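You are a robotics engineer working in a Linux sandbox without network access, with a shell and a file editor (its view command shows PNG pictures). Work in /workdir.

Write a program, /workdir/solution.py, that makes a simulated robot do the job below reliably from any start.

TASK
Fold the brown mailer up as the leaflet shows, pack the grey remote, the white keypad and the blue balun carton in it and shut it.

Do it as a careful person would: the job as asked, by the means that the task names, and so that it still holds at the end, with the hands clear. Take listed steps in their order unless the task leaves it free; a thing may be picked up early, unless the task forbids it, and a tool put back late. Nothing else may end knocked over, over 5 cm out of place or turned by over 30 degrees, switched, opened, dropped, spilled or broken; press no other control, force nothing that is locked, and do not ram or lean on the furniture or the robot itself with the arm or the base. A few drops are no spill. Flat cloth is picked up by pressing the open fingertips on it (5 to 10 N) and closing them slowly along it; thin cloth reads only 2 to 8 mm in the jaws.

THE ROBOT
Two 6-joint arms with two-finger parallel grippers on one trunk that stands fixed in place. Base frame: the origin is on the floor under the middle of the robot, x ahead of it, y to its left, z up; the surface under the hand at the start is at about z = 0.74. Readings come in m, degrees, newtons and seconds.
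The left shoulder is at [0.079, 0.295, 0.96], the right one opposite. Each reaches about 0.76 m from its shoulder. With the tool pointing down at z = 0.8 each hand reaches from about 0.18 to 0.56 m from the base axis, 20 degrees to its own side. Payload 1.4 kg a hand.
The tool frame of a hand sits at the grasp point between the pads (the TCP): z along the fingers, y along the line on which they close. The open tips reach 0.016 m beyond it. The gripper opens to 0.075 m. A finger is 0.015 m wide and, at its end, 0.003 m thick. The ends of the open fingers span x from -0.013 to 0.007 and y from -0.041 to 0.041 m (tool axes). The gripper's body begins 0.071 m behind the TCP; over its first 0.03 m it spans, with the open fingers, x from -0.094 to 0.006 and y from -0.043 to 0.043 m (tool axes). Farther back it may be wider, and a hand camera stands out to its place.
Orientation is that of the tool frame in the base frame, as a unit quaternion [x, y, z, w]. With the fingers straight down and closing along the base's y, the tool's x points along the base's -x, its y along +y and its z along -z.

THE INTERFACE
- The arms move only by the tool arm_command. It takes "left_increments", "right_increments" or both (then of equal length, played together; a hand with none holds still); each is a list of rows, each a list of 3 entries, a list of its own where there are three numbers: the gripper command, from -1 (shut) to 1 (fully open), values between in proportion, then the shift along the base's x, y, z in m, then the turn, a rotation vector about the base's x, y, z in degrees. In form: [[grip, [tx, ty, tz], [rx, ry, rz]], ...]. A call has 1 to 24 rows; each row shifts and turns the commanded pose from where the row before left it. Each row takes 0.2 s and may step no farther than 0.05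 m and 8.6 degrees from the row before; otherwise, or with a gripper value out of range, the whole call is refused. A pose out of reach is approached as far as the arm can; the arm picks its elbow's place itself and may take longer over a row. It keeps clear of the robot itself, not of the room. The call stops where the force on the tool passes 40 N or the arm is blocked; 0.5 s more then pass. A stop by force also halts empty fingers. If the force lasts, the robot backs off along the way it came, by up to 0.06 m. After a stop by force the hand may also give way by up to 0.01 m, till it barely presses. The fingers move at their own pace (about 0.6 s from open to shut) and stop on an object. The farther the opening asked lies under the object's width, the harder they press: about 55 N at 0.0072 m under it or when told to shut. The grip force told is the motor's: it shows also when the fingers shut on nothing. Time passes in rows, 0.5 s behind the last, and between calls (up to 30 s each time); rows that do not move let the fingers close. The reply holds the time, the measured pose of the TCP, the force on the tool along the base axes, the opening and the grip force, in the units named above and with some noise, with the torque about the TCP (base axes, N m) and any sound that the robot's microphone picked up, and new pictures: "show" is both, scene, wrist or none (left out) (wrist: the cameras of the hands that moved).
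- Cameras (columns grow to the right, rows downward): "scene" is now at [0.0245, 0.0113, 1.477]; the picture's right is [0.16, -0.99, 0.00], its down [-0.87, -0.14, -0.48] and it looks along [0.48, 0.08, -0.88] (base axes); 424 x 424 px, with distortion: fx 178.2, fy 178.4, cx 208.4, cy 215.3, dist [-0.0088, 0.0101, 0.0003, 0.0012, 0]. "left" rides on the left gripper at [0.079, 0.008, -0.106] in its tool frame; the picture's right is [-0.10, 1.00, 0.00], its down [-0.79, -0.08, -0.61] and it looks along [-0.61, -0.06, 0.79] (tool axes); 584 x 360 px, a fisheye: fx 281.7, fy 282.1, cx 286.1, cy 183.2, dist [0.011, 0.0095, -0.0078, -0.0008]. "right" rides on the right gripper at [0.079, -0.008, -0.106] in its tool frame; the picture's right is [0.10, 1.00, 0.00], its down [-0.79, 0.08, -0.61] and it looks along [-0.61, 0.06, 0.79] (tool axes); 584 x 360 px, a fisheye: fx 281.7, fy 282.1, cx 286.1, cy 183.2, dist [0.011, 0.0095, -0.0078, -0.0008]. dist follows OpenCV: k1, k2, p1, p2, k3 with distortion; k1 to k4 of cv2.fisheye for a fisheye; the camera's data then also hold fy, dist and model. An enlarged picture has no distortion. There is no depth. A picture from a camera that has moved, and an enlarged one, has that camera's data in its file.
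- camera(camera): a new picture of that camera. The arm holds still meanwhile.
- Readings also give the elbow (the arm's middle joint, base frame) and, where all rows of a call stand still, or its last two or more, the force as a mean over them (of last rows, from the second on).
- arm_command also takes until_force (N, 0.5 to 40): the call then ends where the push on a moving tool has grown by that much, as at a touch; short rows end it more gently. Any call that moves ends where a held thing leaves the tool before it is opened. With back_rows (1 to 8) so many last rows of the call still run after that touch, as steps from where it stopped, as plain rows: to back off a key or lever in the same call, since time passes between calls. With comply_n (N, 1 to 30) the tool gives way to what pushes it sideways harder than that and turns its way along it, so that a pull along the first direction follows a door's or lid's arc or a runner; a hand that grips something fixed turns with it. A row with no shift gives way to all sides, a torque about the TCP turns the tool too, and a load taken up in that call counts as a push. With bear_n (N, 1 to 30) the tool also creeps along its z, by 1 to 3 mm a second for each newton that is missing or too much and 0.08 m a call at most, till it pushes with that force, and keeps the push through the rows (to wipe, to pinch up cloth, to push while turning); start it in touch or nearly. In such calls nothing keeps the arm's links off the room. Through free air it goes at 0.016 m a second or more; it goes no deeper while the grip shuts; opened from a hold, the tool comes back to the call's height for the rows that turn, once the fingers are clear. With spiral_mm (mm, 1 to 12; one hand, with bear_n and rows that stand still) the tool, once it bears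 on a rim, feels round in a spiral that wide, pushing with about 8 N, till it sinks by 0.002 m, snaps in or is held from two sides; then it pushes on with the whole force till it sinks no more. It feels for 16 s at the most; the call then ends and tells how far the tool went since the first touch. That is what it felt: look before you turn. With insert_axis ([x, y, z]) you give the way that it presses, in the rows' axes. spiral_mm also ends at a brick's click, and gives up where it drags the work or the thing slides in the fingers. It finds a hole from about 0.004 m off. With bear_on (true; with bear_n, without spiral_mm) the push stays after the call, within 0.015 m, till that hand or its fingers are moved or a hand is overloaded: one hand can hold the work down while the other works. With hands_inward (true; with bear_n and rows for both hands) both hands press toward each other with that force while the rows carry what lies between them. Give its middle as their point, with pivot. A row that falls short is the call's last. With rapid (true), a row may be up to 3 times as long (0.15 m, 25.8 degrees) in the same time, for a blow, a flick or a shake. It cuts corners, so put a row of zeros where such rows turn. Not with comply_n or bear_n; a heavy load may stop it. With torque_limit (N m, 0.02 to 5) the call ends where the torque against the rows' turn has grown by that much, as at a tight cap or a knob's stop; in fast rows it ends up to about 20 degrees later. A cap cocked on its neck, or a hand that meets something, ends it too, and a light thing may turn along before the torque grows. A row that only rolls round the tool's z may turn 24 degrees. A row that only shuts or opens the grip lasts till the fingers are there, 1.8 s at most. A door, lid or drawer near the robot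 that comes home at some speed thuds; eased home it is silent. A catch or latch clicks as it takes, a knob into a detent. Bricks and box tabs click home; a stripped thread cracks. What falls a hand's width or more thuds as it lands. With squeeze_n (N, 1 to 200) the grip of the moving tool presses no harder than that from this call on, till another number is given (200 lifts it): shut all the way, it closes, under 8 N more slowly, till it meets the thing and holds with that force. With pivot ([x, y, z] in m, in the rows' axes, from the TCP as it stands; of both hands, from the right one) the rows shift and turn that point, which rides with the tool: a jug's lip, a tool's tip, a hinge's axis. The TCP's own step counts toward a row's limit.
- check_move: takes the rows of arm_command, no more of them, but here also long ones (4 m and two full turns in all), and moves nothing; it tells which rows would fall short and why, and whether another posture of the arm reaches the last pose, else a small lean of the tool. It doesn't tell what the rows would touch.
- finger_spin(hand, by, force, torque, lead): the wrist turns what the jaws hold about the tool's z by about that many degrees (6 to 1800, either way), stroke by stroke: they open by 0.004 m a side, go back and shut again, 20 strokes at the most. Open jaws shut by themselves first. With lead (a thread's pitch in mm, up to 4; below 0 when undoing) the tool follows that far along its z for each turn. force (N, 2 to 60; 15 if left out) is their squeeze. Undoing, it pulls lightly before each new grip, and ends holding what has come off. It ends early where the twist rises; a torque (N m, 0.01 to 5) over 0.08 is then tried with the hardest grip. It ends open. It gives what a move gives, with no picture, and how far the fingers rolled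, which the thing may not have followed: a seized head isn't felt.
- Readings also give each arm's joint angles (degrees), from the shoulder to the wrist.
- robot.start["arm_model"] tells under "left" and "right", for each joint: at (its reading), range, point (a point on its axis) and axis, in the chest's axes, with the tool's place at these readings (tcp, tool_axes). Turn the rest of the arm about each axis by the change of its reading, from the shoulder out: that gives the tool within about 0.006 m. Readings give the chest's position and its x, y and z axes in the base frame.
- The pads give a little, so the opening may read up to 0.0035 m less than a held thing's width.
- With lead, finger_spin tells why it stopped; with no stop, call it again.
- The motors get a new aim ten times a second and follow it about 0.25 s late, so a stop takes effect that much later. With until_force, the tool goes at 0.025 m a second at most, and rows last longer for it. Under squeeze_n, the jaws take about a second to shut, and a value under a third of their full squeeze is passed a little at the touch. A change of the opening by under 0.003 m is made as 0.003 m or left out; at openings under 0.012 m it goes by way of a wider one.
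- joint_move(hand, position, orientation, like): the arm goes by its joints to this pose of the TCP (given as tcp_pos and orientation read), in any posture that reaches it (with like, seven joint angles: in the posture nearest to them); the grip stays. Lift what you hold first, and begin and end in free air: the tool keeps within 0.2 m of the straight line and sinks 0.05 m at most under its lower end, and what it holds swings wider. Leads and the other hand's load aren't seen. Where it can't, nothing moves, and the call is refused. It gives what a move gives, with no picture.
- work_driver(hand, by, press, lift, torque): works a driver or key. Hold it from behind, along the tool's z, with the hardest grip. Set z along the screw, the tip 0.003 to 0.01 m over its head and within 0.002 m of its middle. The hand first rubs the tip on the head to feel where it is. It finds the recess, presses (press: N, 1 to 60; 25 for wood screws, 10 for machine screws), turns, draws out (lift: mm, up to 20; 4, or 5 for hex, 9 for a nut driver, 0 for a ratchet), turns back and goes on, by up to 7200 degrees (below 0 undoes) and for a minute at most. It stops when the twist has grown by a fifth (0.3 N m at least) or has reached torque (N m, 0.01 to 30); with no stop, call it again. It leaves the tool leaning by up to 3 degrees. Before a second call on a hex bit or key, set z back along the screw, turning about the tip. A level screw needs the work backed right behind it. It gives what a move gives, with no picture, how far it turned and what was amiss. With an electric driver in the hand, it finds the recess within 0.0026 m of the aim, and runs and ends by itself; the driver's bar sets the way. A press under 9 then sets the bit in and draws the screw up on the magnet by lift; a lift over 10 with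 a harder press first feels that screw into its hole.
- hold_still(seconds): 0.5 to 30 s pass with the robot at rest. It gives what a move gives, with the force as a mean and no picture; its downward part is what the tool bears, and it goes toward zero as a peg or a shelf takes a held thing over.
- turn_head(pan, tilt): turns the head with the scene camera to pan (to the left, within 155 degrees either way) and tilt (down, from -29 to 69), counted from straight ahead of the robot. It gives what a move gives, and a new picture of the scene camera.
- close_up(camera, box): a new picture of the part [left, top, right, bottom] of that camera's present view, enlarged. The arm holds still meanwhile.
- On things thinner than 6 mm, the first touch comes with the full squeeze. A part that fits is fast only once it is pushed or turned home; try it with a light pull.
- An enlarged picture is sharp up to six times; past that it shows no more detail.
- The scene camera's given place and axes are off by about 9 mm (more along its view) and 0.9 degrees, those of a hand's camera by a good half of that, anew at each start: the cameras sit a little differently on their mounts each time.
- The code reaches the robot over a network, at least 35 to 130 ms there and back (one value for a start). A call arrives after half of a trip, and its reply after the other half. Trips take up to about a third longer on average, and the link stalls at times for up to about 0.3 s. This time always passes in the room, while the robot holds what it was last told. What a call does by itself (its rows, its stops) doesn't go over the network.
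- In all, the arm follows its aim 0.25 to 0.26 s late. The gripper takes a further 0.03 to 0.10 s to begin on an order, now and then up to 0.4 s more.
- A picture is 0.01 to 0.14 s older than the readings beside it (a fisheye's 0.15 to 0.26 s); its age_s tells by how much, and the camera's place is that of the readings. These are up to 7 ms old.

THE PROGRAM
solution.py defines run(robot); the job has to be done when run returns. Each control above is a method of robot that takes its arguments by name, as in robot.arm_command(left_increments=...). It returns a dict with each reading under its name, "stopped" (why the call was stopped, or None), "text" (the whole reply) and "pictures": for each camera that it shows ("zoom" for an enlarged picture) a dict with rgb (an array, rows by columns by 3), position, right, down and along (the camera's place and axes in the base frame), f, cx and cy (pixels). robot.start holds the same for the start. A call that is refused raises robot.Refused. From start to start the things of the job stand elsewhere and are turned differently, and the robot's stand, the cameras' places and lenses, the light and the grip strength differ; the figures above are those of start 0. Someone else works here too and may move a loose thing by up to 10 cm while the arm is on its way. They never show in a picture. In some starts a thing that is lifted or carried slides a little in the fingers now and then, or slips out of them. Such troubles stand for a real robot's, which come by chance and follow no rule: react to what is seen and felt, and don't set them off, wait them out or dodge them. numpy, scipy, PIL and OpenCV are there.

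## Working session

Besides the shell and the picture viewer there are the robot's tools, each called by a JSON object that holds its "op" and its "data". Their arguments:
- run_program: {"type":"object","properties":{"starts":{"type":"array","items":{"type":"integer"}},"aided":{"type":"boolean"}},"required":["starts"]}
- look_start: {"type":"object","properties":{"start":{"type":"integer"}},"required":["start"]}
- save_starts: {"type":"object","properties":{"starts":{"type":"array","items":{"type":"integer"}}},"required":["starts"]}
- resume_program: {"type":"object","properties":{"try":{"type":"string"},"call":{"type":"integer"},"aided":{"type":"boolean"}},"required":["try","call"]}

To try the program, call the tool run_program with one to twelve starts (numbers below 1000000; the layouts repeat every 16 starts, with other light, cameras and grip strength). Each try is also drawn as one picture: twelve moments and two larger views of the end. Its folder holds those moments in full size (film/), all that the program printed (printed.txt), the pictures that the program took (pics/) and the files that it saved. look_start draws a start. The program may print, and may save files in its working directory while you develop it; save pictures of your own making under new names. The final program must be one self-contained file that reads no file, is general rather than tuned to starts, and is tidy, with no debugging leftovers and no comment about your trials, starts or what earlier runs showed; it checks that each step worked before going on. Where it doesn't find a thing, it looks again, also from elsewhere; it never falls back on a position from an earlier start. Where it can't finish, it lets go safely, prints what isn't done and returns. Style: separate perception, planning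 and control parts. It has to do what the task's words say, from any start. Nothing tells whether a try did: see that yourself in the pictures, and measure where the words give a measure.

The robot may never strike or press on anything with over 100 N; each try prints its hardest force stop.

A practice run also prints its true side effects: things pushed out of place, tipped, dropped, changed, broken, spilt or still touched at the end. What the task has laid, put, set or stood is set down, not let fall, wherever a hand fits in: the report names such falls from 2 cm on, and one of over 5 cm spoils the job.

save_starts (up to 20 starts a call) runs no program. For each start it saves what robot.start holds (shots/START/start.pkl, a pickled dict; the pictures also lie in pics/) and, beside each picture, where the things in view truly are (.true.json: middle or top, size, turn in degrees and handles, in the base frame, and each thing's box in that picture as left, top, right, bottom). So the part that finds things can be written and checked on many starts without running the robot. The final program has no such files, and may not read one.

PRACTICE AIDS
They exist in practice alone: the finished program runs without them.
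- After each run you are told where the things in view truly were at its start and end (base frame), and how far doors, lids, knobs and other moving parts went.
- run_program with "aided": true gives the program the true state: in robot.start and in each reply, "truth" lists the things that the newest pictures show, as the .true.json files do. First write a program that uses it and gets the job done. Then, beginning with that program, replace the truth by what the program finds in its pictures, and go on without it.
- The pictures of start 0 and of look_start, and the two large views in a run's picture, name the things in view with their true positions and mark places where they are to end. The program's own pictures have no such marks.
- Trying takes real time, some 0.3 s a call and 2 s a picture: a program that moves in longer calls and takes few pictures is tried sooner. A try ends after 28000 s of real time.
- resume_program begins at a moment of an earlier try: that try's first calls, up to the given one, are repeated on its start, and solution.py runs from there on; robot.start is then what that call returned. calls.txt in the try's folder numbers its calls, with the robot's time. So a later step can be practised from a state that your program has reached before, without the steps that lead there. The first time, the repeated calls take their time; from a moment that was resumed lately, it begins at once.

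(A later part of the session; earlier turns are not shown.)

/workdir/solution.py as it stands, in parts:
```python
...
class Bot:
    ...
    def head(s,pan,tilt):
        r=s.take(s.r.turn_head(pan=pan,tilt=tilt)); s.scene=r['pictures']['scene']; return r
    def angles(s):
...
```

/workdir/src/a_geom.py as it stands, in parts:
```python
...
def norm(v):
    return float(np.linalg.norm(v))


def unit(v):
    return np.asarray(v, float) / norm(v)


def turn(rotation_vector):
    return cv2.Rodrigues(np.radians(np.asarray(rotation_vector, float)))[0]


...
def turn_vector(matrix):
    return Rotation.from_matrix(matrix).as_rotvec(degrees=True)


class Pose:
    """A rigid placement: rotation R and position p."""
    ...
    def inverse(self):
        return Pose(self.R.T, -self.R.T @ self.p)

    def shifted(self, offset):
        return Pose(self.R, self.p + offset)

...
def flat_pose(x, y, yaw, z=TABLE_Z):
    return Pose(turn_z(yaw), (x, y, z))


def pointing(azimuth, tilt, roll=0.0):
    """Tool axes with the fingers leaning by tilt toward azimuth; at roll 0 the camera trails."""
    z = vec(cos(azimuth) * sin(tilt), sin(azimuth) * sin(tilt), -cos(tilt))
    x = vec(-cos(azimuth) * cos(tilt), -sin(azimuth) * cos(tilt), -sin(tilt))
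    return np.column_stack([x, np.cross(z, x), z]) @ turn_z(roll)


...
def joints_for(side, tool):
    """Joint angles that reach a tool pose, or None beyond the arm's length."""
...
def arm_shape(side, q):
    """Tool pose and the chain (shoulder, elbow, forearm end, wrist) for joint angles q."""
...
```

```bash
cd /workdir; cat > src/d_control.py <<'E'


# ---------------------------------------------------------------------------
# Control
# ---------------------------------------------------------------------------

ROW_TIME, ROWS_PER_CALL, ROW_TURN = 0.2, 24, 8.0
FAST, SLOW, CREEP = 200.0, 60.0, 25.0


class Setback(Exception):
    """A step did not go as planned."""


class Arms:
    """Drives both arms. Each has an aim (the wanted tool pose) and a bias that makes up for its softness."""

    def __init__(self, robot):
        self.robot = robot
        self.reading = robot.start
        self.aim = {s: self.tool(s) for s in SIDES}
        self.bias = {s: np.zeros(3) for s in SIDES}
        self.opening = {s: self.gap(s) for s in SIDES}

    def tool(self, side):
        name = HAND_NAME[side]
        return Pose(Rotation.from_quat(self.reading[name + '_orientation']).as_matrix(),
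                    1000 * np.array(self.reading[name + '_tcp_pos']))

    def gap(self, side):
        return 1000 * self.reading[HAND_NAME[side] + '_finger_gap']

    def force(self, side):
        return np.array(self.reading[HAND_NAME[side] + '_ft_force'])

    def wait(self, seconds):
        self.reading = self.robot.hold_still(seconds=seconds)

    def _between(self, side, a, b, speed):
        """Poses from a to b, one a row. Wide turns follow the joints, so that they stay within range."""
        swing = turn_vector(b.R @ a.R.T)
        qa, qb = joints_for(side, a), joints_for(side, b)
        by_joints = norm(swing) > 30 and qa is not None and qb is not None
        n = max(1, int(np.ceil(max(norm(b.p - a.p) / (speed * ROW_TIME), norm(swing) / ROW_TURN) - 1e-6)))
        while True:
            steps = np.arange(1, n + 1) / n
            turns = [arm_shape(side, qa + t * (qb - qa))[0].R if by_joints else turn(t * swing) @ a.R for t in steps]
            turns[-1] = b.R
            if all(norm(turn_vector(v @ u.T)) <= ROW_TURN + 0.3 for u, v in zip([a.R] + turns, turns)):
                return [Pose(R, a.p + t * (b.p - a.p)) for R, t in zip(turns, steps)]
            n += 1

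    def _rows(self, side, path, speed, keep_bias):
        """Rows for a path of poses; a plain number in it sets the opening from there on."""
        poses, openings, at, opening = [], [], self.aim[side], self.opening[side]
        for item in path:
            if isinstance(item, Pose):
                leg = self._between(side, at, item, speed)
                poses, openings, at = poses + leg, openings + [opening] * len(leg), item
            else:
                opening = float(item)
        if not poses or openings[-1] != opening:
            poses, openings = poses + [at], openings + [opening]
        fade = np.zeros(3) if keep_bias else self.bias[side] / len(poses)
        rows, at = [], self.aim[side]
        for pose, opening in zip(poses, openings):
            rows.append([opening / 37.5 - 1, ((pose.p - at.p - fade) / 1000).tolist(), turn_vector(pose.R @ at.R.T).tolist()])
            at = pose
        self.aim[side], self.opening[side] = at, opening
        self.bias[side] = self.bias[side] - fade * len(poses)
        return rows

    def _send(self, rows, **options):
        """Plays rows for one or both hands; True where they ran to their end."""
        length = max(len(r) for r in rows.values())
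        for r in rows.values():
            r += [[r[-1][0], [0, 0, 0], [0, 0, 0]]] * (length - len(r))
        for first in range(0, length, ROWS_PER_CALL):
            part = {HAND_NAME[s] + '_increments': r[first:first + ROWS_PER_CALL] for s, r in rows.items()}
            self.reading = self.robot.arm_command(show='none', **part, **options)
            if self.reading['stopped'] or any('out of reach' in key for key in self.reading):
                for side in rows:
                    self.aim[side], self.bias[side] = self.tool(side), np.zeros(3)
                return False
        return True

    def move_both(self, paths, speed=FAST, keep_bias=False, **options):
        return self._send({s: self._rows(s, path, speed, keep_bias) for s, path in paths.items()}, **options)

    def move(self, side, *path, **options):
        return self.move_both({side: path}, **options)

    def shift(self, side, offset, speed=SLOW, **options):
        return self.move(side, self.aim[side].shifted(offset), speed=speed, keep_bias=True, **options)

    def nudge(self, side, offset):
        """Changes the command but not the aim."""
        offset = np.asarray(offset, float)
        self.bias[side] = self.bias[side] + offset
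        return self._send({side: [[self.opening[side] / 37.5 - 1, (offset / 1000).tolist(), [0, 0, 0]]]})

    def settle(self, side, tolerance=1.0, axes=(1, 1, 1), tries=4, limit=18.0):
        """Nudges the arm until it reads what it aims at."""
        for _ in range(tries):
            error = (self.aim[side].p - self.tool(side).p) * axes
            if norm(error) <= tolerance or norm(self.bias[side] + error) > limit:
                break
            self.nudge(side, error)
        return norm((self.aim[side].p - self.tool(side).p) * axes)
E
cat > dev/rec.py <<'E'


import pickle as _pickle
np.set_printoptions(precision=1, suppress=True, linewidth=200)
_LOG = open('log.txt', 'w')
def dbg(*a):
    _LOG.write(' '.join(('%.1f' % x) if isinstance(x, float) else str(x) for x in a) + '\n'); _LOG.flush()
_NAMES = {'front wall': 'front', 'back wall': 'back', 'lid': 'lid', 'tuck flap': 'tuck'}
for _s, _k in (('right', 'R'), ('left', 'L')):
    _NAMES.update({_s + ' front ear': 'fear' + _k, _s + ' back ear': 'bear' + _k, _s + ' outer wall': 'outer' + _k, _s + ' wall top': 'top' + _k, _s + ' inner wall': 'inner' + _k, _s + ' lid wing': 'wing' + _k})
class Rec:
    """dev wrapper: keeps truth, logs stops and saves a record of calls"""
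    def __init__(s, robot):
        s._r = robot; s.Refused = robot.Refused; s.truth = {}; s.ang = {}; s.calls = []; s.n = 0; s.t = 0; s.fresh = set()
        s.start = dict(robot.start); s._take('start', {}, robot.start)
        s.start.update(s.hold_still(seconds=0.5))
    def _take(s, name, kw, r):
        s.t = r.get('time_s', s.t)
        if r.get('truth'): s.fresh = set()
        for t in r.get('truth', []) or []:
            n = t['name'].replace('brown mailer ', ''); s.truth[n] = t
            if 'now' in t: s.ang[_NAMES.get(n, n)] = t['now']; s.fresh.add(_NAMES.get(n, n))
        if r.get('stopped') and 'until_force' not in kw: dbg('  STOP', s.n, r['stopped'][:90])
        for k, v in r.items():
            if k not in ('text', 'stopped') and (isinstance(v, str) or 'sound' in k) and 'times' not in k and 'stopped in' not in k: dbg('  NOTE', s.n, k, ':', str(v)[:150])
        s.calls.append(dict(n=s.n, name=name, kw=kw, ang=dict(s.ang), fresh=set(s.fresh), box=s.truth.get('brown mailer'),
                            r={k: v for k, v in r.items() if k not in ('pictures', 'text', 'truth', 'arm_model')}, pics=list(r.get('pictures', {}) or {}),
                            items={k: v for k, v in s.truth.items() if k in ('grey remote', 'white keypad', 'blue balun carton')}))
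    def __getattr__(s, name):
        f = getattr(s._r, name)
        def call(**kw):
            r = f(**kw); s.n += 1; s._take(name, kw, r); return r
        return call
    def save(s): _pickle.dump(s.calls, open('rec.pkl', 'wb'))
    def box(s):
        t = s.truth['brown mailer']; return flat_pose(1000 * t['centre'][0], 1000 * t['centre'][1], t['yaw'])
    def show(s, tag=''):
        t = s.truth.get('brown mailer')
        if t: dbg(tag, '#%d t%.0f' % (s.n, s.t), ' '.join('%s%s=%.0f' % (k, '' if k in s.fresh else '?', v) for k, v in s.ang.items() if abs(v) > 0.9), '| box', int(t['centre'][0] * 1000), int(t['centre'][1] * 1000), t['yaw'], ('tilt %s' % t['tilt']) if t['tilt'] else '')
    def zoom(s, X, half_mm):
        if not hasattr(s, 'scene'): s.scene = s.camera(camera='scene')['pictures']['scene']
        p = s.scene; d = np.array(X) / 1000 - p['position']; z = d @ p['along']
        u, v, h = p['cx'] + p['f'] * (d @ p['right']) / z, p['cy'] + p['f'] * (d @ p['down']) / z, p['f'] * half_mm / 1000 / z
        return s.close_up(camera='scene', box=[int(u - h), int(v - h), int(u + h), int(v + h)])
E
cat > dev/x1.py <<'E'
def at(B,X,R,tip=(0,0,TIP)): return B@Pose(R,np.array(X,float)-R@np.array(tip,float))
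def run(robot):
    r=Rec(robot)
    try: body(r)
    finally: r.save()
def body(r):
    A=Arms(r); r.scene=r.turn_head(pan=0,tilt=60)['pictures']['scene']; B=r.box()
    def rep(s,tag,tip=(0,0,TIP)):
        T=A.tool(s); dbg(tag,'tip',r.box().inverse()(T(tip)),'err',B.R.T@(T.p-A.aim[s].p),'rot',B.R.T@turn_vector(T.R@A.aim[s].R.T),'F',B.R.T@A.force(s))
    def touch(s,depth=30,force=6):
        ok=A.shift(s,-UP*depth,speed=CREEP,until_force=force); return not ok
    A.move_both({1:[Pose(A.aim[1].R,(300,-330,930))],-1:[Pose(A.aim[-1].R,(300,330,930))]})
    # drag
    R=pointing(90,0,-90)
    A.move(1,at(B,(0,40,100),R),at(B,(0,40,20),R)); rep(1,'above'); A.settle(1); rep(1,'settled')
    touch(1); rep(1,'touch')
    goal=flat_pose(380,10,-90)
    T=A.tool(1); G=goal@B.inverse()@T
    A.move(1,A.aim[1],A.aim[1],A.aim[1],bear_n=10); rep(1,'bear'); r.show()
    A.move(1,G,speed=SLOW,bear_n=10); rep(1,'dragged'); r.show()
    A.aim[1]=Pose(A.aim[1].R,(*A.aim[1].p[:2],A.tool(1).p[2]))
    A.settle(1,axes=(1,1,0),limit=30); rep(1,'settled'); r.show()
    A.move(1,A.tool(1),speed=SLOW); A.shift(1,UP*80); rep(1,'up'); r.show()
    B=r.box()
    A.move(1,at(B,(200,-60,150),pointing(90,20,-90)))
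    # hold
    RH=pointing(0,33,180)
    A.move(-1,at(B,(-135,0,120),RH),at(B,(-135,0,20),RH)); rep(-1,'above'); A.settle(-1); r.camera(camera='left')
    touch(-1); rep(-1,'touch')
    for k in range(3): A.shift(-1,-UP*4); rep(-1,'press')
    r.show()
    # front wall
    R=pointing(90,20,-90); tip=(0,-np.sign(R[1,1])*37.5,TIP)
    A.move(1,at(B,(45,-128,100),R,tip),at(B,(45,-128,15),R,tip)); rep(1,'above',tip); A.settle(1,0.7); rep(1,'settled',tip); r.camera(camera='right')
    touch(1); rep(1,'touch',tip); r.camera(camera='right')
    for k in range(6): A.shift(1,B.R@vec(0,2.5,0.3)); rep(1,'fwd',tip)
    r.camera(camera='right')
    for k in range(6): A.shift(1,B.R@vec(0,1,3)); rep(1,'up',tip); r.show()
    r.camera(camera='right')
E
cat > dev/mk.sh <<'E'
#!/bin/bash
cd /workdir; cat src/*.py dev/rec.py "$@" > solution.py; python3 -m py_compile solution.py
E
chmod +x dev/mk.sh; dev/mk.sh dev/x1.py
```

```text
(no output)
```

{"op": "run_program", "data": {"starts": [9], "aided": true}}

```text
start 9: the program ran to its end; ended at 51 s after 50 calls; force stops 0; side effects: spares box front is still touched; spares box left side is still touched; picture: runs/018_start9/film.png
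truly, at the start (base frame, m): brown mailer middle [0.437, -0.094, 0.741], turned -85.0 degrees; grey remote middle [0.5, 0.227, 0.748], turned -177.0 degrees; brown mailer inside top [0.441, -0.094, 0.743], turned -85.0 degrees; white keypad middle [0.515, -0.496, 0.748], turned 6.0 degrees; blue balun carton middle [0.408, -0.389, 0.748], turned 160.0 degrees; brown mailer right front ear middle [0.358, -0.221, 0.741], turned to -0.0 degrees (shut 90.0, open 0.0); brown mailer right wall top middle [0.451, -0.262, 0.741], turned to 0.0 degrees (shut 90.0, open 0.0); brown mailer right inner wall middle [0.454, -0.298, 0.741], turned to 0.0 degrees (shut 90.0, open 0.0); brown mailer right outer wall middle [0.448, -0.225, 0.741], turned to -0.0 degrees (shut 90.0, open 0.0); brown mailer front wall middle [0.347, -0.101, 0.741], turned to 0.0 degrees (shut 90.0, open 0.0); brown mailer right back ear middle [0.535, -0.206, 0.741], turned to 0.0 degrees (shut 90.0, open 0.0); brown mailer back wall middle [0.526, -0.086, 0.741], turned to -0.0 degrees (shut 90.0, open 0.0); brown mailer right lid wing middle [0.624, -0.191, 0.741], turned to 0.0 degrees (shut 90.0, open 0.0); brown mailer left front ear middle [0.338, 0.018, 0.741], turned to -0.0 degrees (shut 90.0, open 0.0); brown mailer left inner wall middle [0.42, 0.11, 0.741], turned to 0.0 degrees (shut 90.0, open 0.0); brown mailer left outer wall middle [0.426, 0.038, 0.741], turned to -0.0 degrees (shut 90.0, open 0.0)
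truly, at the end (base frame, m): brown mailer middle [0.408, -0.041, 0.744], turned -86.0 degrees; grey remote middle [0.5, 0.227, 0.748], turned -177.0 degrees; brown mailer inside top [0.411, -0.041, 0.746], turned -86.0 degrees; brown mailer left outer wall middle [0.398, 0.091, 0.741], turned to 1.4 degrees (shut 90.0, open 0.0); brown mailer left wall top middle [0.395, 0.127, 0.741], turned to 0.2 degrees (shut 90.0, open 0.0); brown mailer front wall middle [0.318, -0.048, 0.745], turned to 1.6 degrees (shut 90.0, open 0.0); brown mailer left inner wall middle [0.393, 0.164, 0.742], turned to -0.0 degrees (shut 90.0, open 0.0); brown mailer right front ear middle [0.328, -0.167, 0.748], turned to 0.0 degrees (shut 90.0, open 0.0); brown mailer left back ear middle [0.487, 0.085, 0.742], turned to 1.4 degrees (shut 90.0, open 0.0); brown mailer left front ear middle [0.31, 0.072, 0.742], turned to 1.2 degrees (shut 90.0, open 0.0); brown mailer right outer wall middle [0.417, -0.173, 0.747], turned to 0.0 degrees (shut 90.0, open 0.0); brown mailer right wall top middle [0.42, -0.209, 0.748], turned to -0.1 degrees (shut 90.0, open 0.0); brown mailer back wall middle [0.497, -0.034, 0.744], turned to -0.0 degrees (shut 90.0, open 0.0); brown mailer left lid wing middle [0.577, 0.083, 0.742], turned to 1.2 degrees (shut 90.0, open 0.0); brown mailer right inner wall middle [0.422, -0.246, 0.749], turned to -0.0 degrees (shut 90.0, open 0.0); brown mailer right back ear middle [0.505, -0.154, 0.747], turned to 0.0 degrees (shut 90.0, open 0.0)
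truly, parts that move: brown mailer right front ear turns from 90 (shut) to 0 (open) degrees: -0 at the start, -0 to -0 on the way, 0 at the end; brown mailer right wall top turns from 90 (shut) to 0 (open) degrees: 0 at the start, -0.1 to 0 on the way, -0.1 at the end; brown mailer right inner wall turns from 90 (shut) to 0 (open) degrees: 0 at the start, 0 to 0 on the way, -0 at the end; brown mailer right outer wall turns from 90 (shut) to 0 (open) degrees: -0 at the start, -0 to 0.1 on the way, 0 at the end; brown mailer front wall turns from 90 (shut) to 0 (open) degrees: 0 at the start, 0 to 1.6 on the way, 1.6 at the end; brown mailer right back ear turns from 90 (shut) to 0 (open) degrees: 0 at the start, 0 to 0 on the way, 0 at the end; brown mailer back wall turns from 90 (shut) to 0 (open) degrees: -0 at the start, -0 to -0 on the way, -0 at the end; brown mailer right lid wing turns from 90 (shut) to 0 (open) degrees: 0 at the start, 0 to 0 on the way, 0 at the end
```

```bash
cd /workdir; cat $(ls -d runs/* | tail -1)/log.txt
```

```text
above tip [ 0.6 34.1 25. ] err [ 0.6 -5.6  5. ] rot [-1.1 -0.1 -0.5] F [-0.1 -1.6  2.1]
settled tip [ 2.  36.4 17.3] err [ 2.  -3.3 -2.7] rot [-0.9 -0.  -0.4] F [-4.2  7.7 -1.6]
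touch tip [ 1.2 38.2  6.1] err [0. 0. 0.] rot [0. 0. 0.] F [ 0.8 -5.3  0. ]
bear tip [ 1.5 38.1  3.7] err [ 0.2 -0.2 -2.4] rot [ 0.3 -0.3  0.1] F [-3.7  1.6 11. ]
 #10 t13  | box 437 -94 -85.0 
dragged tip [-31.   22.2   3.4] err [21.4  7.4 -2.8] rot [ 1.3 -5.9  2.5] F [ 8.6 -2.2 14. ]
 #11 t16  | box 408 -46 -86.0 
settled tip [-38.2  19.3   4. ] err [-0.5 -1.3  0.6] rot [ 0.8 -6.9  0.7] F [ 1.5  3.6 14.2]
 #15 t19  | box 400 -32 -87.0 
up tip [-39.8  24.7  73.2] err [ -1.4   5.1 -10.8] rot [1.2 0.1 0.2] F [ 6.8 -6.7  1. ]
 #17 t21  | box 400 -32 -87.0 
above tip [-136.2   -5.2   18.9] err [-1.  -4.8 -1. ] rot [-0.9  0.6 -0.7] F [-0.4  0.4  2.2]
  NOTE 24 taken : 
touch tip [-135.8   -1.3   12.3] err [0. 0. 0.] rot [0. 0. 0.] F [-0.2  2.1 -2.7]
press tip [-135.4   -1.9   10.7] err [ 0.5 -0.6  2.4] rot [ 0.1 -0.1 -0.1] F [-0.4 -0.1  6.5]
press tip [-135.    -1.7   10.3] err [2.6 0.4 5.8] rot [ 0.5 -1.  -0.2] F [-2.4 -4.3  8.7]
press tip [-136.4   -1.8    9.5] err [4.1 1.2 8.9] rot [ 0.6 -2.  -0.3] F [-3.  -4.2 10.5]
 #28 t34  | box 403 -40 -87.0 
above tip [  43.6 -136.8    4.4] err [  6.   -4.5 -11.5] rot [-1.7 -1.8 -0. ] F [0.4 0.3 2.1]
settled tip [  37.8 -132.5   15.6] err [ 0.6 -0.6  0.2] rot [-0.7 -0.8 -0. ] F [ 1.6 -0.4 -0.5]
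  NOTE 34 taken : 
touch tip [  38.  -133.2  -12.3] err [ 0.7 -1.2  2.1] rot [-1.  -1.1 -0.1] F [-0.1  1.   3.1]
  NOTE 36 taken : 
fwd tip [  38.  -130.9  -12.5] err [ 1.  -1.4  1.7] rot [-0.8 -0.9 -0.4] F [ 2.6 -2.5  2.1]
fwd tip [  37.8 -128.6  -12.5] err [ 1.  -1.7  1.5] rot [-0.7 -0.8 -0.7] F [ 2.2 -3.7  2.6]
fwd tip [  38.4 -126.7  -12.5] err [ 1.6 -2.2  1.2] rot [-0.7 -0.8 -0.7] F [ 2.6 -3.9  2.2]
fwd tip [  38.1 -124.   -12.6] err [ 1.3 -2.2  0.9] rot [-0.5 -0.7 -0.7] F [ 2.4 -3.   2.2]
fwd tip [  38.  -122.8  -11.7] err [ 1.4 -3.3  1.3] rot [-0.8 -0.7 -1. ] F [ 2.7 -4.3  1. ]
fwd tip [  38.1 -122.6  -11.7] err [ 1.6 -5.4  0.8] rot [-1.2 -0.6 -1. ] F [ 2.4 -5.6  0.8]
  NOTE 43 taken : 
up tip [  38.1 -122.3  -10.9] err [ 1.6 -6.  -1.5] rot [-1.5 -0.5 -1.1] F [-0.5 -4.1 -3.1]
 #44 t47  | box 404 -40 -87.0 
up tip [  38.6 -123.    -9.2] err [ 2.2 -6.6 -3. ] rot [-1.8 -0.6 -1.1] F [-1.3 -2.4 -5.4]
 #45 t48  | box 405 -40 -87.0 
up tip [  39.3 -122.9   -6.3] err [ 2.6 -7.3 -3.3] rot [-2.2 -0.9 -0.9] F [-0.2 -2.4 -6. ]
 #46 t49 front=1 | box 405 -40 -87.0 
up tip [  36.8 -123.6   -3.4] err [ 3.2 -8.3 -3.5] rot [-2.4 -0.9 -0.8] F [-1.7 -1.6 -6.6]
 #47 t50 front=1 | box 405 -41 -86.0 tilt 1
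up tip [  37.1 -124.2    0.1] err [ 3.4 -8.7 -3.2] rot [-2.7 -1.2 -0.8] F [-0.5 -2.8 -5. ]
 #48 t50 front=2 outerL=1 bearL=1 | box 406 -41 -86.0 tilt 1
up tip [  38.  -124.2    2.8] err [ 4.4 -8.8 -3.5] rot [-2.7 -1.2 -0.8] F [-0.  -2.3 -3.7]
 #49 t51 front=2 fearL=1 outerL=1 bearL=1 wingL=1 | box 407 -41 -86.0 tilt 1
  NOTE 50 taken : 
```

```bash
cd /workdir; sed -i "s/and 'stopped in' not in k:/and 'stopped in' not in k and k != 'taken':/" dev/rec.py; cat > dev/xh.py <<'E'
def at(B,X,R,tip=(0,0,TIP)): return B@Pose(R,np.array(X,float)-R@np.array(tip,float))
def rep(s,tag,tip=(0,0,TIP)):
    T=A.tool(s); B=r.box(); dbg(tag,'tip',B.inverse()(T(tip)),'err',B.R.T@(T.p-A.aim[s].p),'rot',B.R.T@turn_vector(T.R@A.aim[s].R.T),'F',B.R.T@A.force(s))
def touch(s,depth=30,force=6):
    return not A.shift(s,-UP*depth,speed=CREEP,until_force=force)
def run(robot):
    global r,A
    r=Rec(robot); A=Arms(r)
    try: body()
    finally: r.save()
E
cat > dev/x2.py <<'E'
def body():
    B=r.box()
    A.move_both({1:[Pose(A.aim[1].R,(300,-330,930))],-1:[Pose(A.aim[-1].R,(300,330,930))]})
    for name,R,gap,tipy in (('closed',pointing(90,0,-90),0,0),('open',pointing(90,0,-90),75,0),('pad',pointing(90,-10,-90),75,1),('back',pointing(90,25,-90),0,0)):
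        B=r.box(); tip=(0,tipy*np.sign(R[1,1])*37.5,TIP)
        A.move(1,gap,at(B,(0,0,40),R,tip),at(B,(0,0,18),R,tip)); touch(1)
        for F in (5,15):
            A.move(1,A.aim[1],A.aim[1],A.aim[1],A.aim[1],bear_n=F)
            for d in ((0,50,0),(0,-50,0),(-40,0,0),(40,0,0)):
                b0,t0=r.box().p,A.tool(1)(tip)
                A.shift(1,d,speed=30,bear_n=F)
                dbg(name,F,d,'hand',A.tool(1)(tip)-t0,'box',(r.box().p-b0)[:2],'F',A.force(1),'yaw',r.box().yaw)
        A.aim[1]=A.tool(1); A.shift(1,UP*50)
E
dev/mk.sh dev/xh.py dev/x2.py
```

```text
(no output)
```

{"op": "run_program", "data": {"starts": [9], "aided": true}}

```text
start 9: the program ran to its end; ended at 103 s after 54 calls; force stops 0; side effects: none; picture: runs/019_start9/film.png
truly, at the start (base frame, m): brown mailer middle [0.437, -0.094, 0.741], turned -85.0 degrees; grey remote middle [0.5, 0.227, 0.748], turned -177.0 degrees; brown mailer inside top [0.441, -0.094, 0.743], turned -85.0 degrees; white keypad middle [0.515, -0.496, 0.748], turned 6.0 degrees; blue balun carton middle [0.408, -0.389, 0.748], turned 160.0 degrees; brown mailer right front ear middle [0.358, -0.221, 0.741], turned to -0.0 degrees (shut 90.0, open 0.0); brown mailer right wall top middle [0.451, -0.262, 0.741], turned to 0.0 degrees (shut 90.0, open 0.0); brown mailer right inner wall middle [0.454, -0.298, 0.741], turned to 0.0 degrees (shut 90.0, open 0.0); brown mailer right outer wall middle [0.448, -0.225, 0.741], turned to -0.0 degrees (shut 90.0, open 0.0); brown mailer front wall middle [0.347, -0.101, 0.741], turned to 0.0 degrees (shut 90.0, open 0.0); brown mailer right back ear middle [0.535, -0.206, 0.741], turned to 0.0 degrees (shut 90.0, open 0.0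); brown mailer back wall middle [0.526, -0.086, 0.741], turned to -0.0 degrees (shut 90.0, open 0.0); brown mailer right lid wing middle [0.624, -0.191, 0.741], turned to 0.0 degrees (shut 90.0, open 0.0); brown mailer left front ear middle [0.338, 0.018, 0.741], turned to -0.0 degrees (shut 90.0, open 0.0); brown mailer left inner wall middle [0.42, 0.11, 0.741], turned to 0.0 degrees (shut 90.0, open 0.0); brown mailer left outer wall middle [0.426, 0.038, 0.741], turned to -0.0 degrees (shut 90.0, open 0.0)
truly, at the end (base frame, m): brown mailer middle [0.46, -0.083, 0.741], turned -86.0 degrees; grey remote middle [0.501, 0.232, 0.748], turned -177.0 degrees; brown mailer inside top [0.464, -0.083, 0.743], turned -86.0 degrees; white keypad middle [0.515, -0.496, 0.748], turned 6.0 degrees; blue balun carton middle [0.408, -0.389, 0.748], turned 160.0 degrees; brown mailer front wall middle [0.371, -0.09, 0.742], turned to 0.2 degrees (shut 90.0, open 0.0); brown mailer back wall middle [0.55, -0.076, 0.741], turned to 0.0 degrees (shut 90.0, open 0.0); brown mailer right outer wall middle [0.47, -0.215, 0.742], turned to 0.0 degrees (shut 90.0, open 0.0); brown mailer right front ear middle [0.381, -0.209, 0.742], turned to 0.1 degrees (shut 90.0, open 0.0); brown mailer left outer wall middle [0.45, 0.049, 0.742], turned to 0.0 degrees (shut 90.0, open 0.0); brown mailer left front ear middle [0.363, 0.03, 0.742], turned to 0.1 degrees (shut 90.0, open 0.0); brown mailer right back ear middle [0.558, -0.196, 0.742], turned to 0.1 degrees (shut 90.0, open 0.0); brown mailer right wall top middle [0.473, -0.251, 0.742], turned to -0.0 degrees (shut 90.0, open 0.0); brown mailer left back ear middle [0.539, 0.043, 0.742], turned to 0.3 degrees (shut 90.0, open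 0.0); brown mailer left wall top middle [0.447, 0.085, 0.742], turned to 0.1 degrees (shut 90.0, open 0.0); brown mailer right inner wall middle [0.476, -0.287, 0.742], turned to 0.0 degrees (shut 90.0, open 0.0)
truly, parts that move: brown mailer right front ear turns from 90 (shut) to 0 (open) degrees: -0 at the start, -0 to 0.1 on the way, 0.1 at the end; brown mailer right wall top turns from 90 (shut) to 0 (open) degrees: 0 at the start, -0.1 to 0 on the way, -0 at the end; brown mailer right inner wall turns from 90 (shut) to 0 (open) degrees: 0 at the start, 0 to 0 on the way, 0 at the end; brown mailer right outer wall turns from 90 (shut) to 0 (open) degrees: -0 at the start, -0 to 0.7 on the way, 0 at the end; brown mailer front wall turns from 90 (shut) to 0 (open) degrees: 0 at the start, 0 to 0.2 on the way, 0.2 at the end; brown mailer right back ear turns from 90 (shut) to 0 (open) degrees: 0 at the start, 0 to 0.1 on the way, 0.1 at the end; brown mailer back wall turns from 90 (shut) to 0 (open) degrees: -0 at the start, -0 to 0.1 on the way, 0 at the end; brown mailer right lid wing turns from 90 (shut) to 0 (open) degrees: 0 at the start, 0 to 0 on the way, 0 at the end
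```

```bash
cd /workdir; cat $(ls -d runs/* | tail -1)/log.txt
```

```text
closed 5 (0, 50, 0) hand [ 0.6 36.8  0.9] box [ 2. 26.] F [-4.7 -6.7  7.7] yaw -87.0
closed 5 (0, -50, 0) hand [  4.2 -23.9  -0.1] box [  2. -15.] F [1.5 7.4 9.2] yaw -86.0
closed 5 (-40, 0, 0) hand [-26.5  -8.2   0.2] box [-18. -11.] F [5.9 3.3 6.4] yaw -85.0
closed 5 (40, 0, 0) hand [11.3 -5.3 -0.5] box [ 5. -2.] F [-7.9 -1.5  8.2] yaw -85.0
closed 15 (0, 50, 0) hand [-0.2 17.9  0.9] box [3. 9.] F [-5.3 -8.6 15.8] yaw -86.0
closed 15 (0, -50, 0) hand [ 3.3 -8.3 -1. ] box [0. 0.] F [-3.1  8.3 20.5] yaw -86.0
closed 15 (-40, 0, 0) hand [-5.2  2.6  1.1] box [0. 0.] F [ 3.8  4.  13.1] yaw -86.0
closed 15 (40, 0, 0) hand [ 5.4 -2.4 -0.6] box [0. 0.] F [-7.4  4.9 16.3] yaw -86.0
open 5 (0, 50, 0) hand [ 1.9 38.   0.6] box [ 4. 21.] F [-4.3 -7.5  7.4] yaw -86.0
open 5 (0, -50, 0) hand [ -0.2 -28.3   0.1] box [ -2. -19.] F [4.7 6.5 7.6] yaw -85.0
open 5 (-40, 0, 0) hand [-27.1  -6.2   1.9] box [-17.  -9.] F [6.  3.3 7.5] yaw -84.0
open 5 (40, 0, 0) hand [20.7 -5.2 -1.9] box [12. -3.] F [-7.9 -2.1  7.9] yaw -84.0
open 15 (0, 50, 0) hand [ 3.4 25.   0.1] box [ 5. 14.] F [-5.  -8.2 13.7] yaw -85.0
open 15 (0, -50, 0) hand [ 1.9 -8.5 -1.1] box [0. 0.] F [ 1.6  9.3 19.4] yaw -85.0
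open 15 (-40, 0, 0) hand [-8.8  2.1  4.7] box [-2. -1.] F [ 6.6  4.8 18.3] yaw -85.0
open 15 (40, 0, 0) hand [ 7.9 -3.4 -3.7] box [ 1. -1.] F [-4.8  3.2 13.2] yaw -85.0
pad 5 (0, 50, 0) hand [-1.1 38.3  0.6] box [-1. 28.] F [-4.7 -5.7  7.6] yaw -86.0
pad 5 (0, -50, 0) hand [  3.7 -23.9   0. ] box [  2. -15.] F [3.3 6.6 7.6] yaw -85.0
pad 5 (-40, 0, 0) hand [-30.3  -9.2   0.4] box [-20. -11.] F [5.4 3.6 2.2] yaw -85.0
pad 5 (40, 0, 0) hand [12.6 -5.  -1.5] box [ 6. -2.] F [-7.8 -1.3  8.9] yaw -85.0
pad 15 (0, 50, 0) hand [ 0.5 17.8  0.9] box [3. 8.] F [-4.2 -8.5 14.4] yaw -85.0
pad 15 (0, -50, 0) hand [ 3.1 -8.5 -1.6] box [0. 0.] F [-2.6  7.8 21.2] yaw -85.0
pad 15 (-40, 0, 0) hand [-4.7  3.1  1.5] box [0. 0.] F [ 5.   3.  11.8] yaw -85.0
pad 15 (40, 0, 0) hand [ 5.1 -2.9 -1. ] box [0. 0.] F [-6.2  5.4 19.2] yaw -85.0
back 5 (0, 50, 0) hand [ 7.  44.2  0.1] box [11. 29.] F [-3.6 -6.   7.8] yaw -86.0
back 5 (0, -50, 0) hand [  8.5 -29.7  -0.1] box [  7. -22.] F [1.  5.4 4.9] yaw -85.0
back 5 (-40, 0, 0) hand [-20.4  -2.1  -1.4] box [-13.  -5.] F [5.3 2.4 6.5] yaw -85.0
back 5 (40, 0, 0) hand [13.  -6.6  0.8] box [ 9. -4.] F [-6.3 -0.8  8.2] yaw -85.0
back 15 (0, 50, 0) hand [ 4.2 26.6  0.1] box [ 7. 16.] F [-5.4 -8.1 13.4] yaw -86.0
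back 15 (0, -50, 0) hand [ 11.2 -14.5  -1.2] box [ 9. -6.] F [-4.1  5.1 14. ] yaw -86.0
back 15 (-40, 0, 0) hand [-10.6   2.3  -2.2] box [-3. -1.] F [ 6.5  2.4 10.7] yaw -86.0
back 15 (40, 0, 0) hand [13.9 -5.6  2.1] box [ 8. -3.] F [-7.5  4.1 17.6] yaw -86.0
```

```bash
cd /workdir; cat > dev/x2.py <<'E'
def body():
    B=r.box()
    A.move_both({1:[Pose(A.aim[1].R,(300,-330,930))],-1:[Pose(A.aim[-1].R,(300,330,930))]})
    R=pointing(90,0,-90); tip=(0,0,TIP)
    for name,F,v,d in (('bear',4,30,(-10,40,0)),('bear',4,80,(10,-40,0)),('bear',10,30,(-10,40,0)),('depth',5,30,(10,-40,0))):
        B=r.box()
        A.move(1,0,at(B,(0,0,40),R,tip),at(B,(0,0,18),R,tip)); touch(1)
        kw={}
        if name=='bear': kw=dict(bear_n=F); A.move(1,A.aim[1],A.aim[1],A.aim[1],A.aim[1],bear_n=F)
        else: A.shift(1,-UP*F)
        for k in range(4):
            b0,t0=r.box().p,A.tool(1)(tip)
            A.shift(1,d,speed=v,**kw)
            dbg(name,F,v,'hand',A.tool(1)(tip)-t0,'box',(r.box().p-b0)[:2],'F',A.force(1),'yaw',r.box().yaw)
        A.move(1,A.tool(1)); A.shift(1,UP*50); rep(1,'up')
    # edge push in the corner between right front ear and flap
    B=r.box()
    A.move(1,at(B,(160,-70,40),R,tip),at(B,(160,-70,15),R,tip)); touch(1); A.move(1,A.aim[1],A.aim[1],A.aim[1],bear_n=2); rep(1,'edge')
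    for k in range(4):
        A.shift(1,B.R@vec(-25,25,0),speed=50,bear_n=2); rep(1,'edge'); r.show()
    A.move(1,A.tool(1)); A.shift(1,UP*50)
E
dev/mk.sh dev/xh.py dev/x2.py
```

```text
(no output)
```

{"op": "run_program", "data": {"starts": [9], "aided": true}}

```text
start 9: the program ran to its end; ended at 71 s after 47 calls; force stops 0; side effects: none; picture: runs/020_start9/film.png
truly, at the start (base frame, m): brown mailer middle [0.437, -0.094, 0.741], turned -85.0 degrees; grey remote middle [0.5, 0.227, 0.748], turned -177.0 degrees; brown mailer inside top [0.441, -0.094, 0.743], turned -85.0 degrees; white keypad middle [0.515, -0.496, 0.748], turned 6.0 degrees; blue balun carton middle [0.408, -0.389, 0.748], turned 160.0 degrees; brown mailer right front ear middle [0.358, -0.221, 0.741], turned to -0.0 degrees (shut 90.0, open 0.0); brown mailer right wall top middle [0.451, -0.262, 0.741], turned to 0.0 degrees (shut 90.0, open 0.0); brown mailer right inner wall middle [0.454, -0.298, 0.741], turned to 0.0 degrees (shut 90.0, open 0.0); brown mailer right outer wall middle [0.448, -0.225, 0.741], turned to -0.0 degrees (shut 90.0, open 0.0); brown mailer front wall middle [0.347, -0.101, 0.741], turned to 0.0 degrees (shut 90.0, open 0.0); brown mailer right back ear middle [0.535, -0.206, 0.741], turned to 0.0 degrees (shut 90.0, open 0.0); brown mailer back wall middle [0.526, -0.086, 0.741], turned to -0.0 degrees (shut 90.0, open 0.0); brown mailer right lid wing middle [0.624, -0.191, 0.741], turned to 0.0 degrees (shut 90.0, open 0.0); brown mailer left front ear middle [0.338, 0.018, 0.741], turned to -0.0 degrees (shut 90.0, open 0.0); brown mailer left inner wall middle [0.42, 0.11, 0.741], turned to 0.0 degrees (shut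 90.0, open 0.0); brown mailer left outer wall middle [0.426, 0.038, 0.741], turned to -0.0 degrees (shut 90.0, open 0.0)
truly, at the end (base frame, m): brown mailer middle [0.499, -0.041, 0.742], turned -78.0 degrees; grey remote middle [0.506, 0.261, 0.748], turned -175.0 degrees; brown mailer inside top [0.503, -0.04, 0.743], turned -78.0 degrees; white keypad middle [0.515, -0.496, 0.748], turned 6.0 degrees; blue balun carton middle [0.407, -0.408, 0.748], turned 159.0 degrees; brown mailer right front ear middle [0.436, -0.176, 0.742], turned to 0.2 degrees (shut 90.0, open 0.0); brown mailer right wall top middle [0.533, -0.206, 0.742], turned to 0.1 degrees (shut 90.0, open 0.0); brown mailer right outer wall middle [0.526, -0.17, 0.742], turned to 0.0 degrees (shut 90.0, open 0.0); brown mailer right inner wall middle [0.54, -0.242, 0.742], turned to 0.0 degrees (shut 90.0, open 0.0); brown mailer right back ear middle [0.61, -0.141, 0.742], turned to 0.2 degrees (shut 90.0, open 0.0); brown mailer front wall middle [0.411, -0.059, 0.742], turned to 0.0 degrees (shut 90.0, open 0.0); brown mailer back wall middle [0.587, -0.023, 0.742], turned to -0.0 degrees (shut 90.0, open 0.0); brown mailer right lid wing middle [0.696, -0.115, 0.742], turned to 0.2 degrees (shut 90.0, open 0.0); brown mailer left front ear middle [0.388, 0.059, 0.742], turned to 0.0 degrees (shut 90.0, open 0.0); brown mailer lid middle [0.674, -0.005, 0.741], turned to 0.0 degrees (shut 90.0, open 0.0); brown mailer left outer wall middle [0.473, 0.088, 0.742], turned to 0.0 degrees (shut 90.0, open 0.0)
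truly, parts that move: brown mailer right front ear turns from 90 (shut) to 0 (open) degrees: -0 at the start, -0 to 0.2 on the way, 0.2 at the end; brown mailer right wall top turns from 90 (shut) to 0 (open) degrees: 0 at the start, 0 to 0.1 on the way, 0.1 at the end; brown mailer right inner wall turns from 90 (shut) to 0 (open) degrees: 0 at the start, 0 to 0 on the way, 0 at the end; brown mailer right outer wall turns from 90 (shut) to 0 (open) degrees: -0 at the start, -0 to 0.1 on the way, 0 at the end; brown mailer front wall turns from 90 (shut) to 0 (open) degrees: 0 at the start, 0 to 0.1 on the way, 0 at the end; brown mailer right back ear turns from 90 (shut) to 0 (open) degrees: 0 at the start, 0 to 0.3 on the way, 0.2 at the end; brown mailer back wall turns from 90 (shut) to 0 (open) degrees: -0 at the start, -0 to -0 on the way, -0 at the end; brown mailer right lid wing turns from 90 (shut) to 0 (open) degrees: 0 at the start, 0 to 0.2 on the way, 0.2 at the end
```

```bash
cd /workdir; cat $(ls -d runs/* | tail -1)/log.txt
```

```text
bear 4 30 hand [-6.2 28.6  0.8] box [-3. 19.] F [-3.9 -6.   6.9] yaw -86.0
bear 4 30 hand [-9.2 41.1  0.6] box [-7. 29.] F [-4.6 -7.4  6.4] yaw -88.0
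bear 4 30 hand [-9.5 39.4  0.7] box [-6. 28.] F [-5.1 -8.   5.2] yaw -89.0
bear 4 30 hand [-8.1 40.3  0.8] box [-6. 25.] F [-3.1 -7.3  7.1] yaw -91.0
up tip [-50.7  -7.4  51.9] err [-1.3  4.4 -4.1] rot [1.3 0.5 0.2] F [ 5.3 -4.1  2.3]
bear 4 80 hand [  8.1 -28.5  -0.1] box [  5. -20.] F [2.7 6.3 4. ] yaw -90.0
bear 4 80 hand [  9.7 -41.9  -0.2] box [  7. -34.] F [3.6 5.6 1.4] yaw -88.0
bear 4 80 hand [  9.2 -40.5  -0.6] box [  6. -31.] F [3.  6.8 6.4] yaw -87.0
bear 4 80 hand [ 10.5 -40.7   0. ] box [  6. -31.] F [3.5 6.  6. ] yaw -85.0
up tip [37.7 12.8 47.5] err [-0.5  0.  -6.2] rot [-0.1  0.2  0.2] F [-1.4  1.  -2.7]
bear 10 30 hand [-5.5 20.1  0.9] box [-3. 11.] F [-2.4 -7.4 10.7] yaw -86.0
bear 10 30 hand [-9.2 36.2  0.1] box [-6. 27.] F [-2.2 -8.8 13.5] yaw -87.0
bear 10 30 hand [-9.7 38.   0.5] box [-7. 29.] F [ -2.  -11.1   9.9] yaw -88.0
bear 10 30 hand [-10.1  40.5   0.6] box [-8. 32.] F [ -3.5 -10.    8.2] yaw -89.0
up tip [-34.5  -9.7  37.7] err [  1.1   2.5 -16.6] rot [ 0.7 -0.1  0. ] F [-1.6  0.3 -2.1]
depth 5 30 hand [  8.8 -28.5  -0.5] box [  6. -21.] F [2.5 8.2 7.2] yaw -88.0
depth 5 30 hand [ 10.3 -41.7  -0.5] box [  8. -35.] F [3.  7.7 8. ] yaw -87.0
depth 5 30 hand [  9.1 -39.5  -0.3] box [  7. -33.] F [2.  7.1 7.7] yaw -86.0
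depth 5 30 hand [  9.4 -40.6  -0.2] box [  6. -32.] F [1.7 5.8 5.9] yaw -84.0
up tip [30.2  9.6 49.4] err [-1.2 -0.1 -4.1] rot [-0.3  0.   0. ] F [-1.   0.8 -2.3]
edge tip [158.2 -73.8  -0.4] err [ 0.   0.  -0.3] rot [-0.1  0.1 -0.1] F [-1.6 -4.5  6.5]
edge tip [151.8 -64.3   0.2] err [ 4.7 -0.3  0.3] rot [-0.2 -0.8  0.4] F [ 2.3 -4.8  3.1]
 #42 t64  | box 453 -115 -83.0 
edge tip [148.7 -61.2  -0.1] err [ 8.2 -6.5  0. ] rot [-1.4 -1.9  0.1] F [ 3.4 -6.3  2.7]
 #43 t65  | box 464 -95 -82.0 
edge tip [148.5 -59.6   0.1] err [ 7.9 -6.5  0.2] rot [-1.7 -1.9  0.1] F [ 3.1 -6.4  4.3]
 #44 t67  | box 482 -67 -81.0 
edge tip [147.3 -59.6   0.3] err [ 9.7 -8.2  0.4] rot [-2.  -2.3 -0.1] F [ 4.1 -8.1  4.1]
 #45 t68  | box 498 -42 -79.0 
```

```bash
cd /workdir; cat >> dev/xh.py <<'E'
def grid(B,s,X): return B(vec(s*X[0],X[1],X[2]))
def press(s,X,R,gap,depth=10):
    B=r.box(); tip=(6*np.sign(-R[2,0]) if abs(R[2,0])>0.05 else 0,0,TIP)
    A.move(s,gap,at(B,(X[0],X[1],110),R,tip),at(B,(X[0],X[1],25),R,tip)); A.settle(s,3,tries=1)
    touch(s,45); rep(s,'touch',tip); A.shift(s,-UP*depth); rep(s,'pressed',tip)
def release(s,up=100):
    A.move(s,A.tool(s),speed=SLOW); A.shift(s,UP*up,speed=FAST)
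def drag_to(goal):
    R=pointing(90,0,-90)
    for k in range(3):
        B=r.box(); d=goal.p-B.p
        if norm(d)<8: break
        A.move(1,0,at(B,vec(0,30,60)+B.R.T@d/8,R),at(B,vec(0,30,18)+B.R.T@d/8*-1,R)); touch(1)
        A.move(1,A.aim[1],A.aim[1],bear_n=4)
        A.shift(1,d/0.76+unit(d)*12,speed=80,bear_n=4); release(1,50); r.show('drag')
def lift_edge(s,X,az,roll,hinge,r0,to=42):
    """X: point on the edge; az: push direction"""
    B=r.box(); R=pointing(az,20,roll); d=vec(cos(az),sin(az),0); tip=(0,-np.sign(R[:,1]@d)*37.5,TIP); X=vec(*X,0)
    A.move(s,75,at(B,X-7*d+UP*100,R,tip),at(B,X-7*d+UP*22,R,tip)); A.settle(s,1.5,tries=2); rep(s,'above',tip)
    if touch(s,32):
        rep(s,'touch',tip); z0=B.inverse()(A.tool(s)(tip))[2]
        A.shift(s,B.R@d*22,speed=20,bear_n=2); rep(s,'slid',tip)
    else: z0=0; A.shift(s,B.R@d*14); rep(s,'under',tip)
    X=X+UP*z0
    for th in (5,10,20,30,to):
        A.move(s,at(B,X+d*(r0*(1-cos(th))+10)+UP*r0*sin(th),R,tip),speed=30); rep(s,'lift %d'%th,tip); r.show()
    return B,R,tip,z0
E
cat > dev/x3.py <<'E'
def body():
    r.scene=r.turn_head(pan=0,tilt=60)['pictures']['scene']
    A.move_both({1:[Pose(A.aim[1].R,(300,-330,930))],-1:[Pose(A.aim[-1].R,(300,330,930))]})
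    drag_to(flat_pose(385,10,-90))
    A.move(1,at(r.box(),(200,-60,150),pointing(90,20,-90)))
    press(-1,(-65,42),pointing(0,33,180),40)
    B,R,tip,z0=lift_edge(1,(45,-123),90,-90,0,66.5)
    for th,rr in ((55,48),(70,45),(90,45),(110,45),(130,45),(145,45)):
        A.move(1,at(B,(45,-56.5-rr*cos(th)-1.5*sin(th),z0+1.5+rr*sin(th)-1.5*cos(th)),R,tip),speed=40); rep(1,'fold %d'%th,tip); r.show()
    A.settle(1); rep(1,'set',tip); r.show(); r.zoom(B((0,0,0)),170)
    A.wait(10); r.show()
    A.move(1,at(B,(45,-60,60),R,tip),at(B,(45,-80,90),R,tip),speed=60); r.show('let go')
    A.move(1,at(B,(240,0,140),pointing(180,20,90))); r.show()
    release(-1,30); r.show()
E
dev/mk.sh dev/xh.py dev/x3.py
```

```text
(no output)
```

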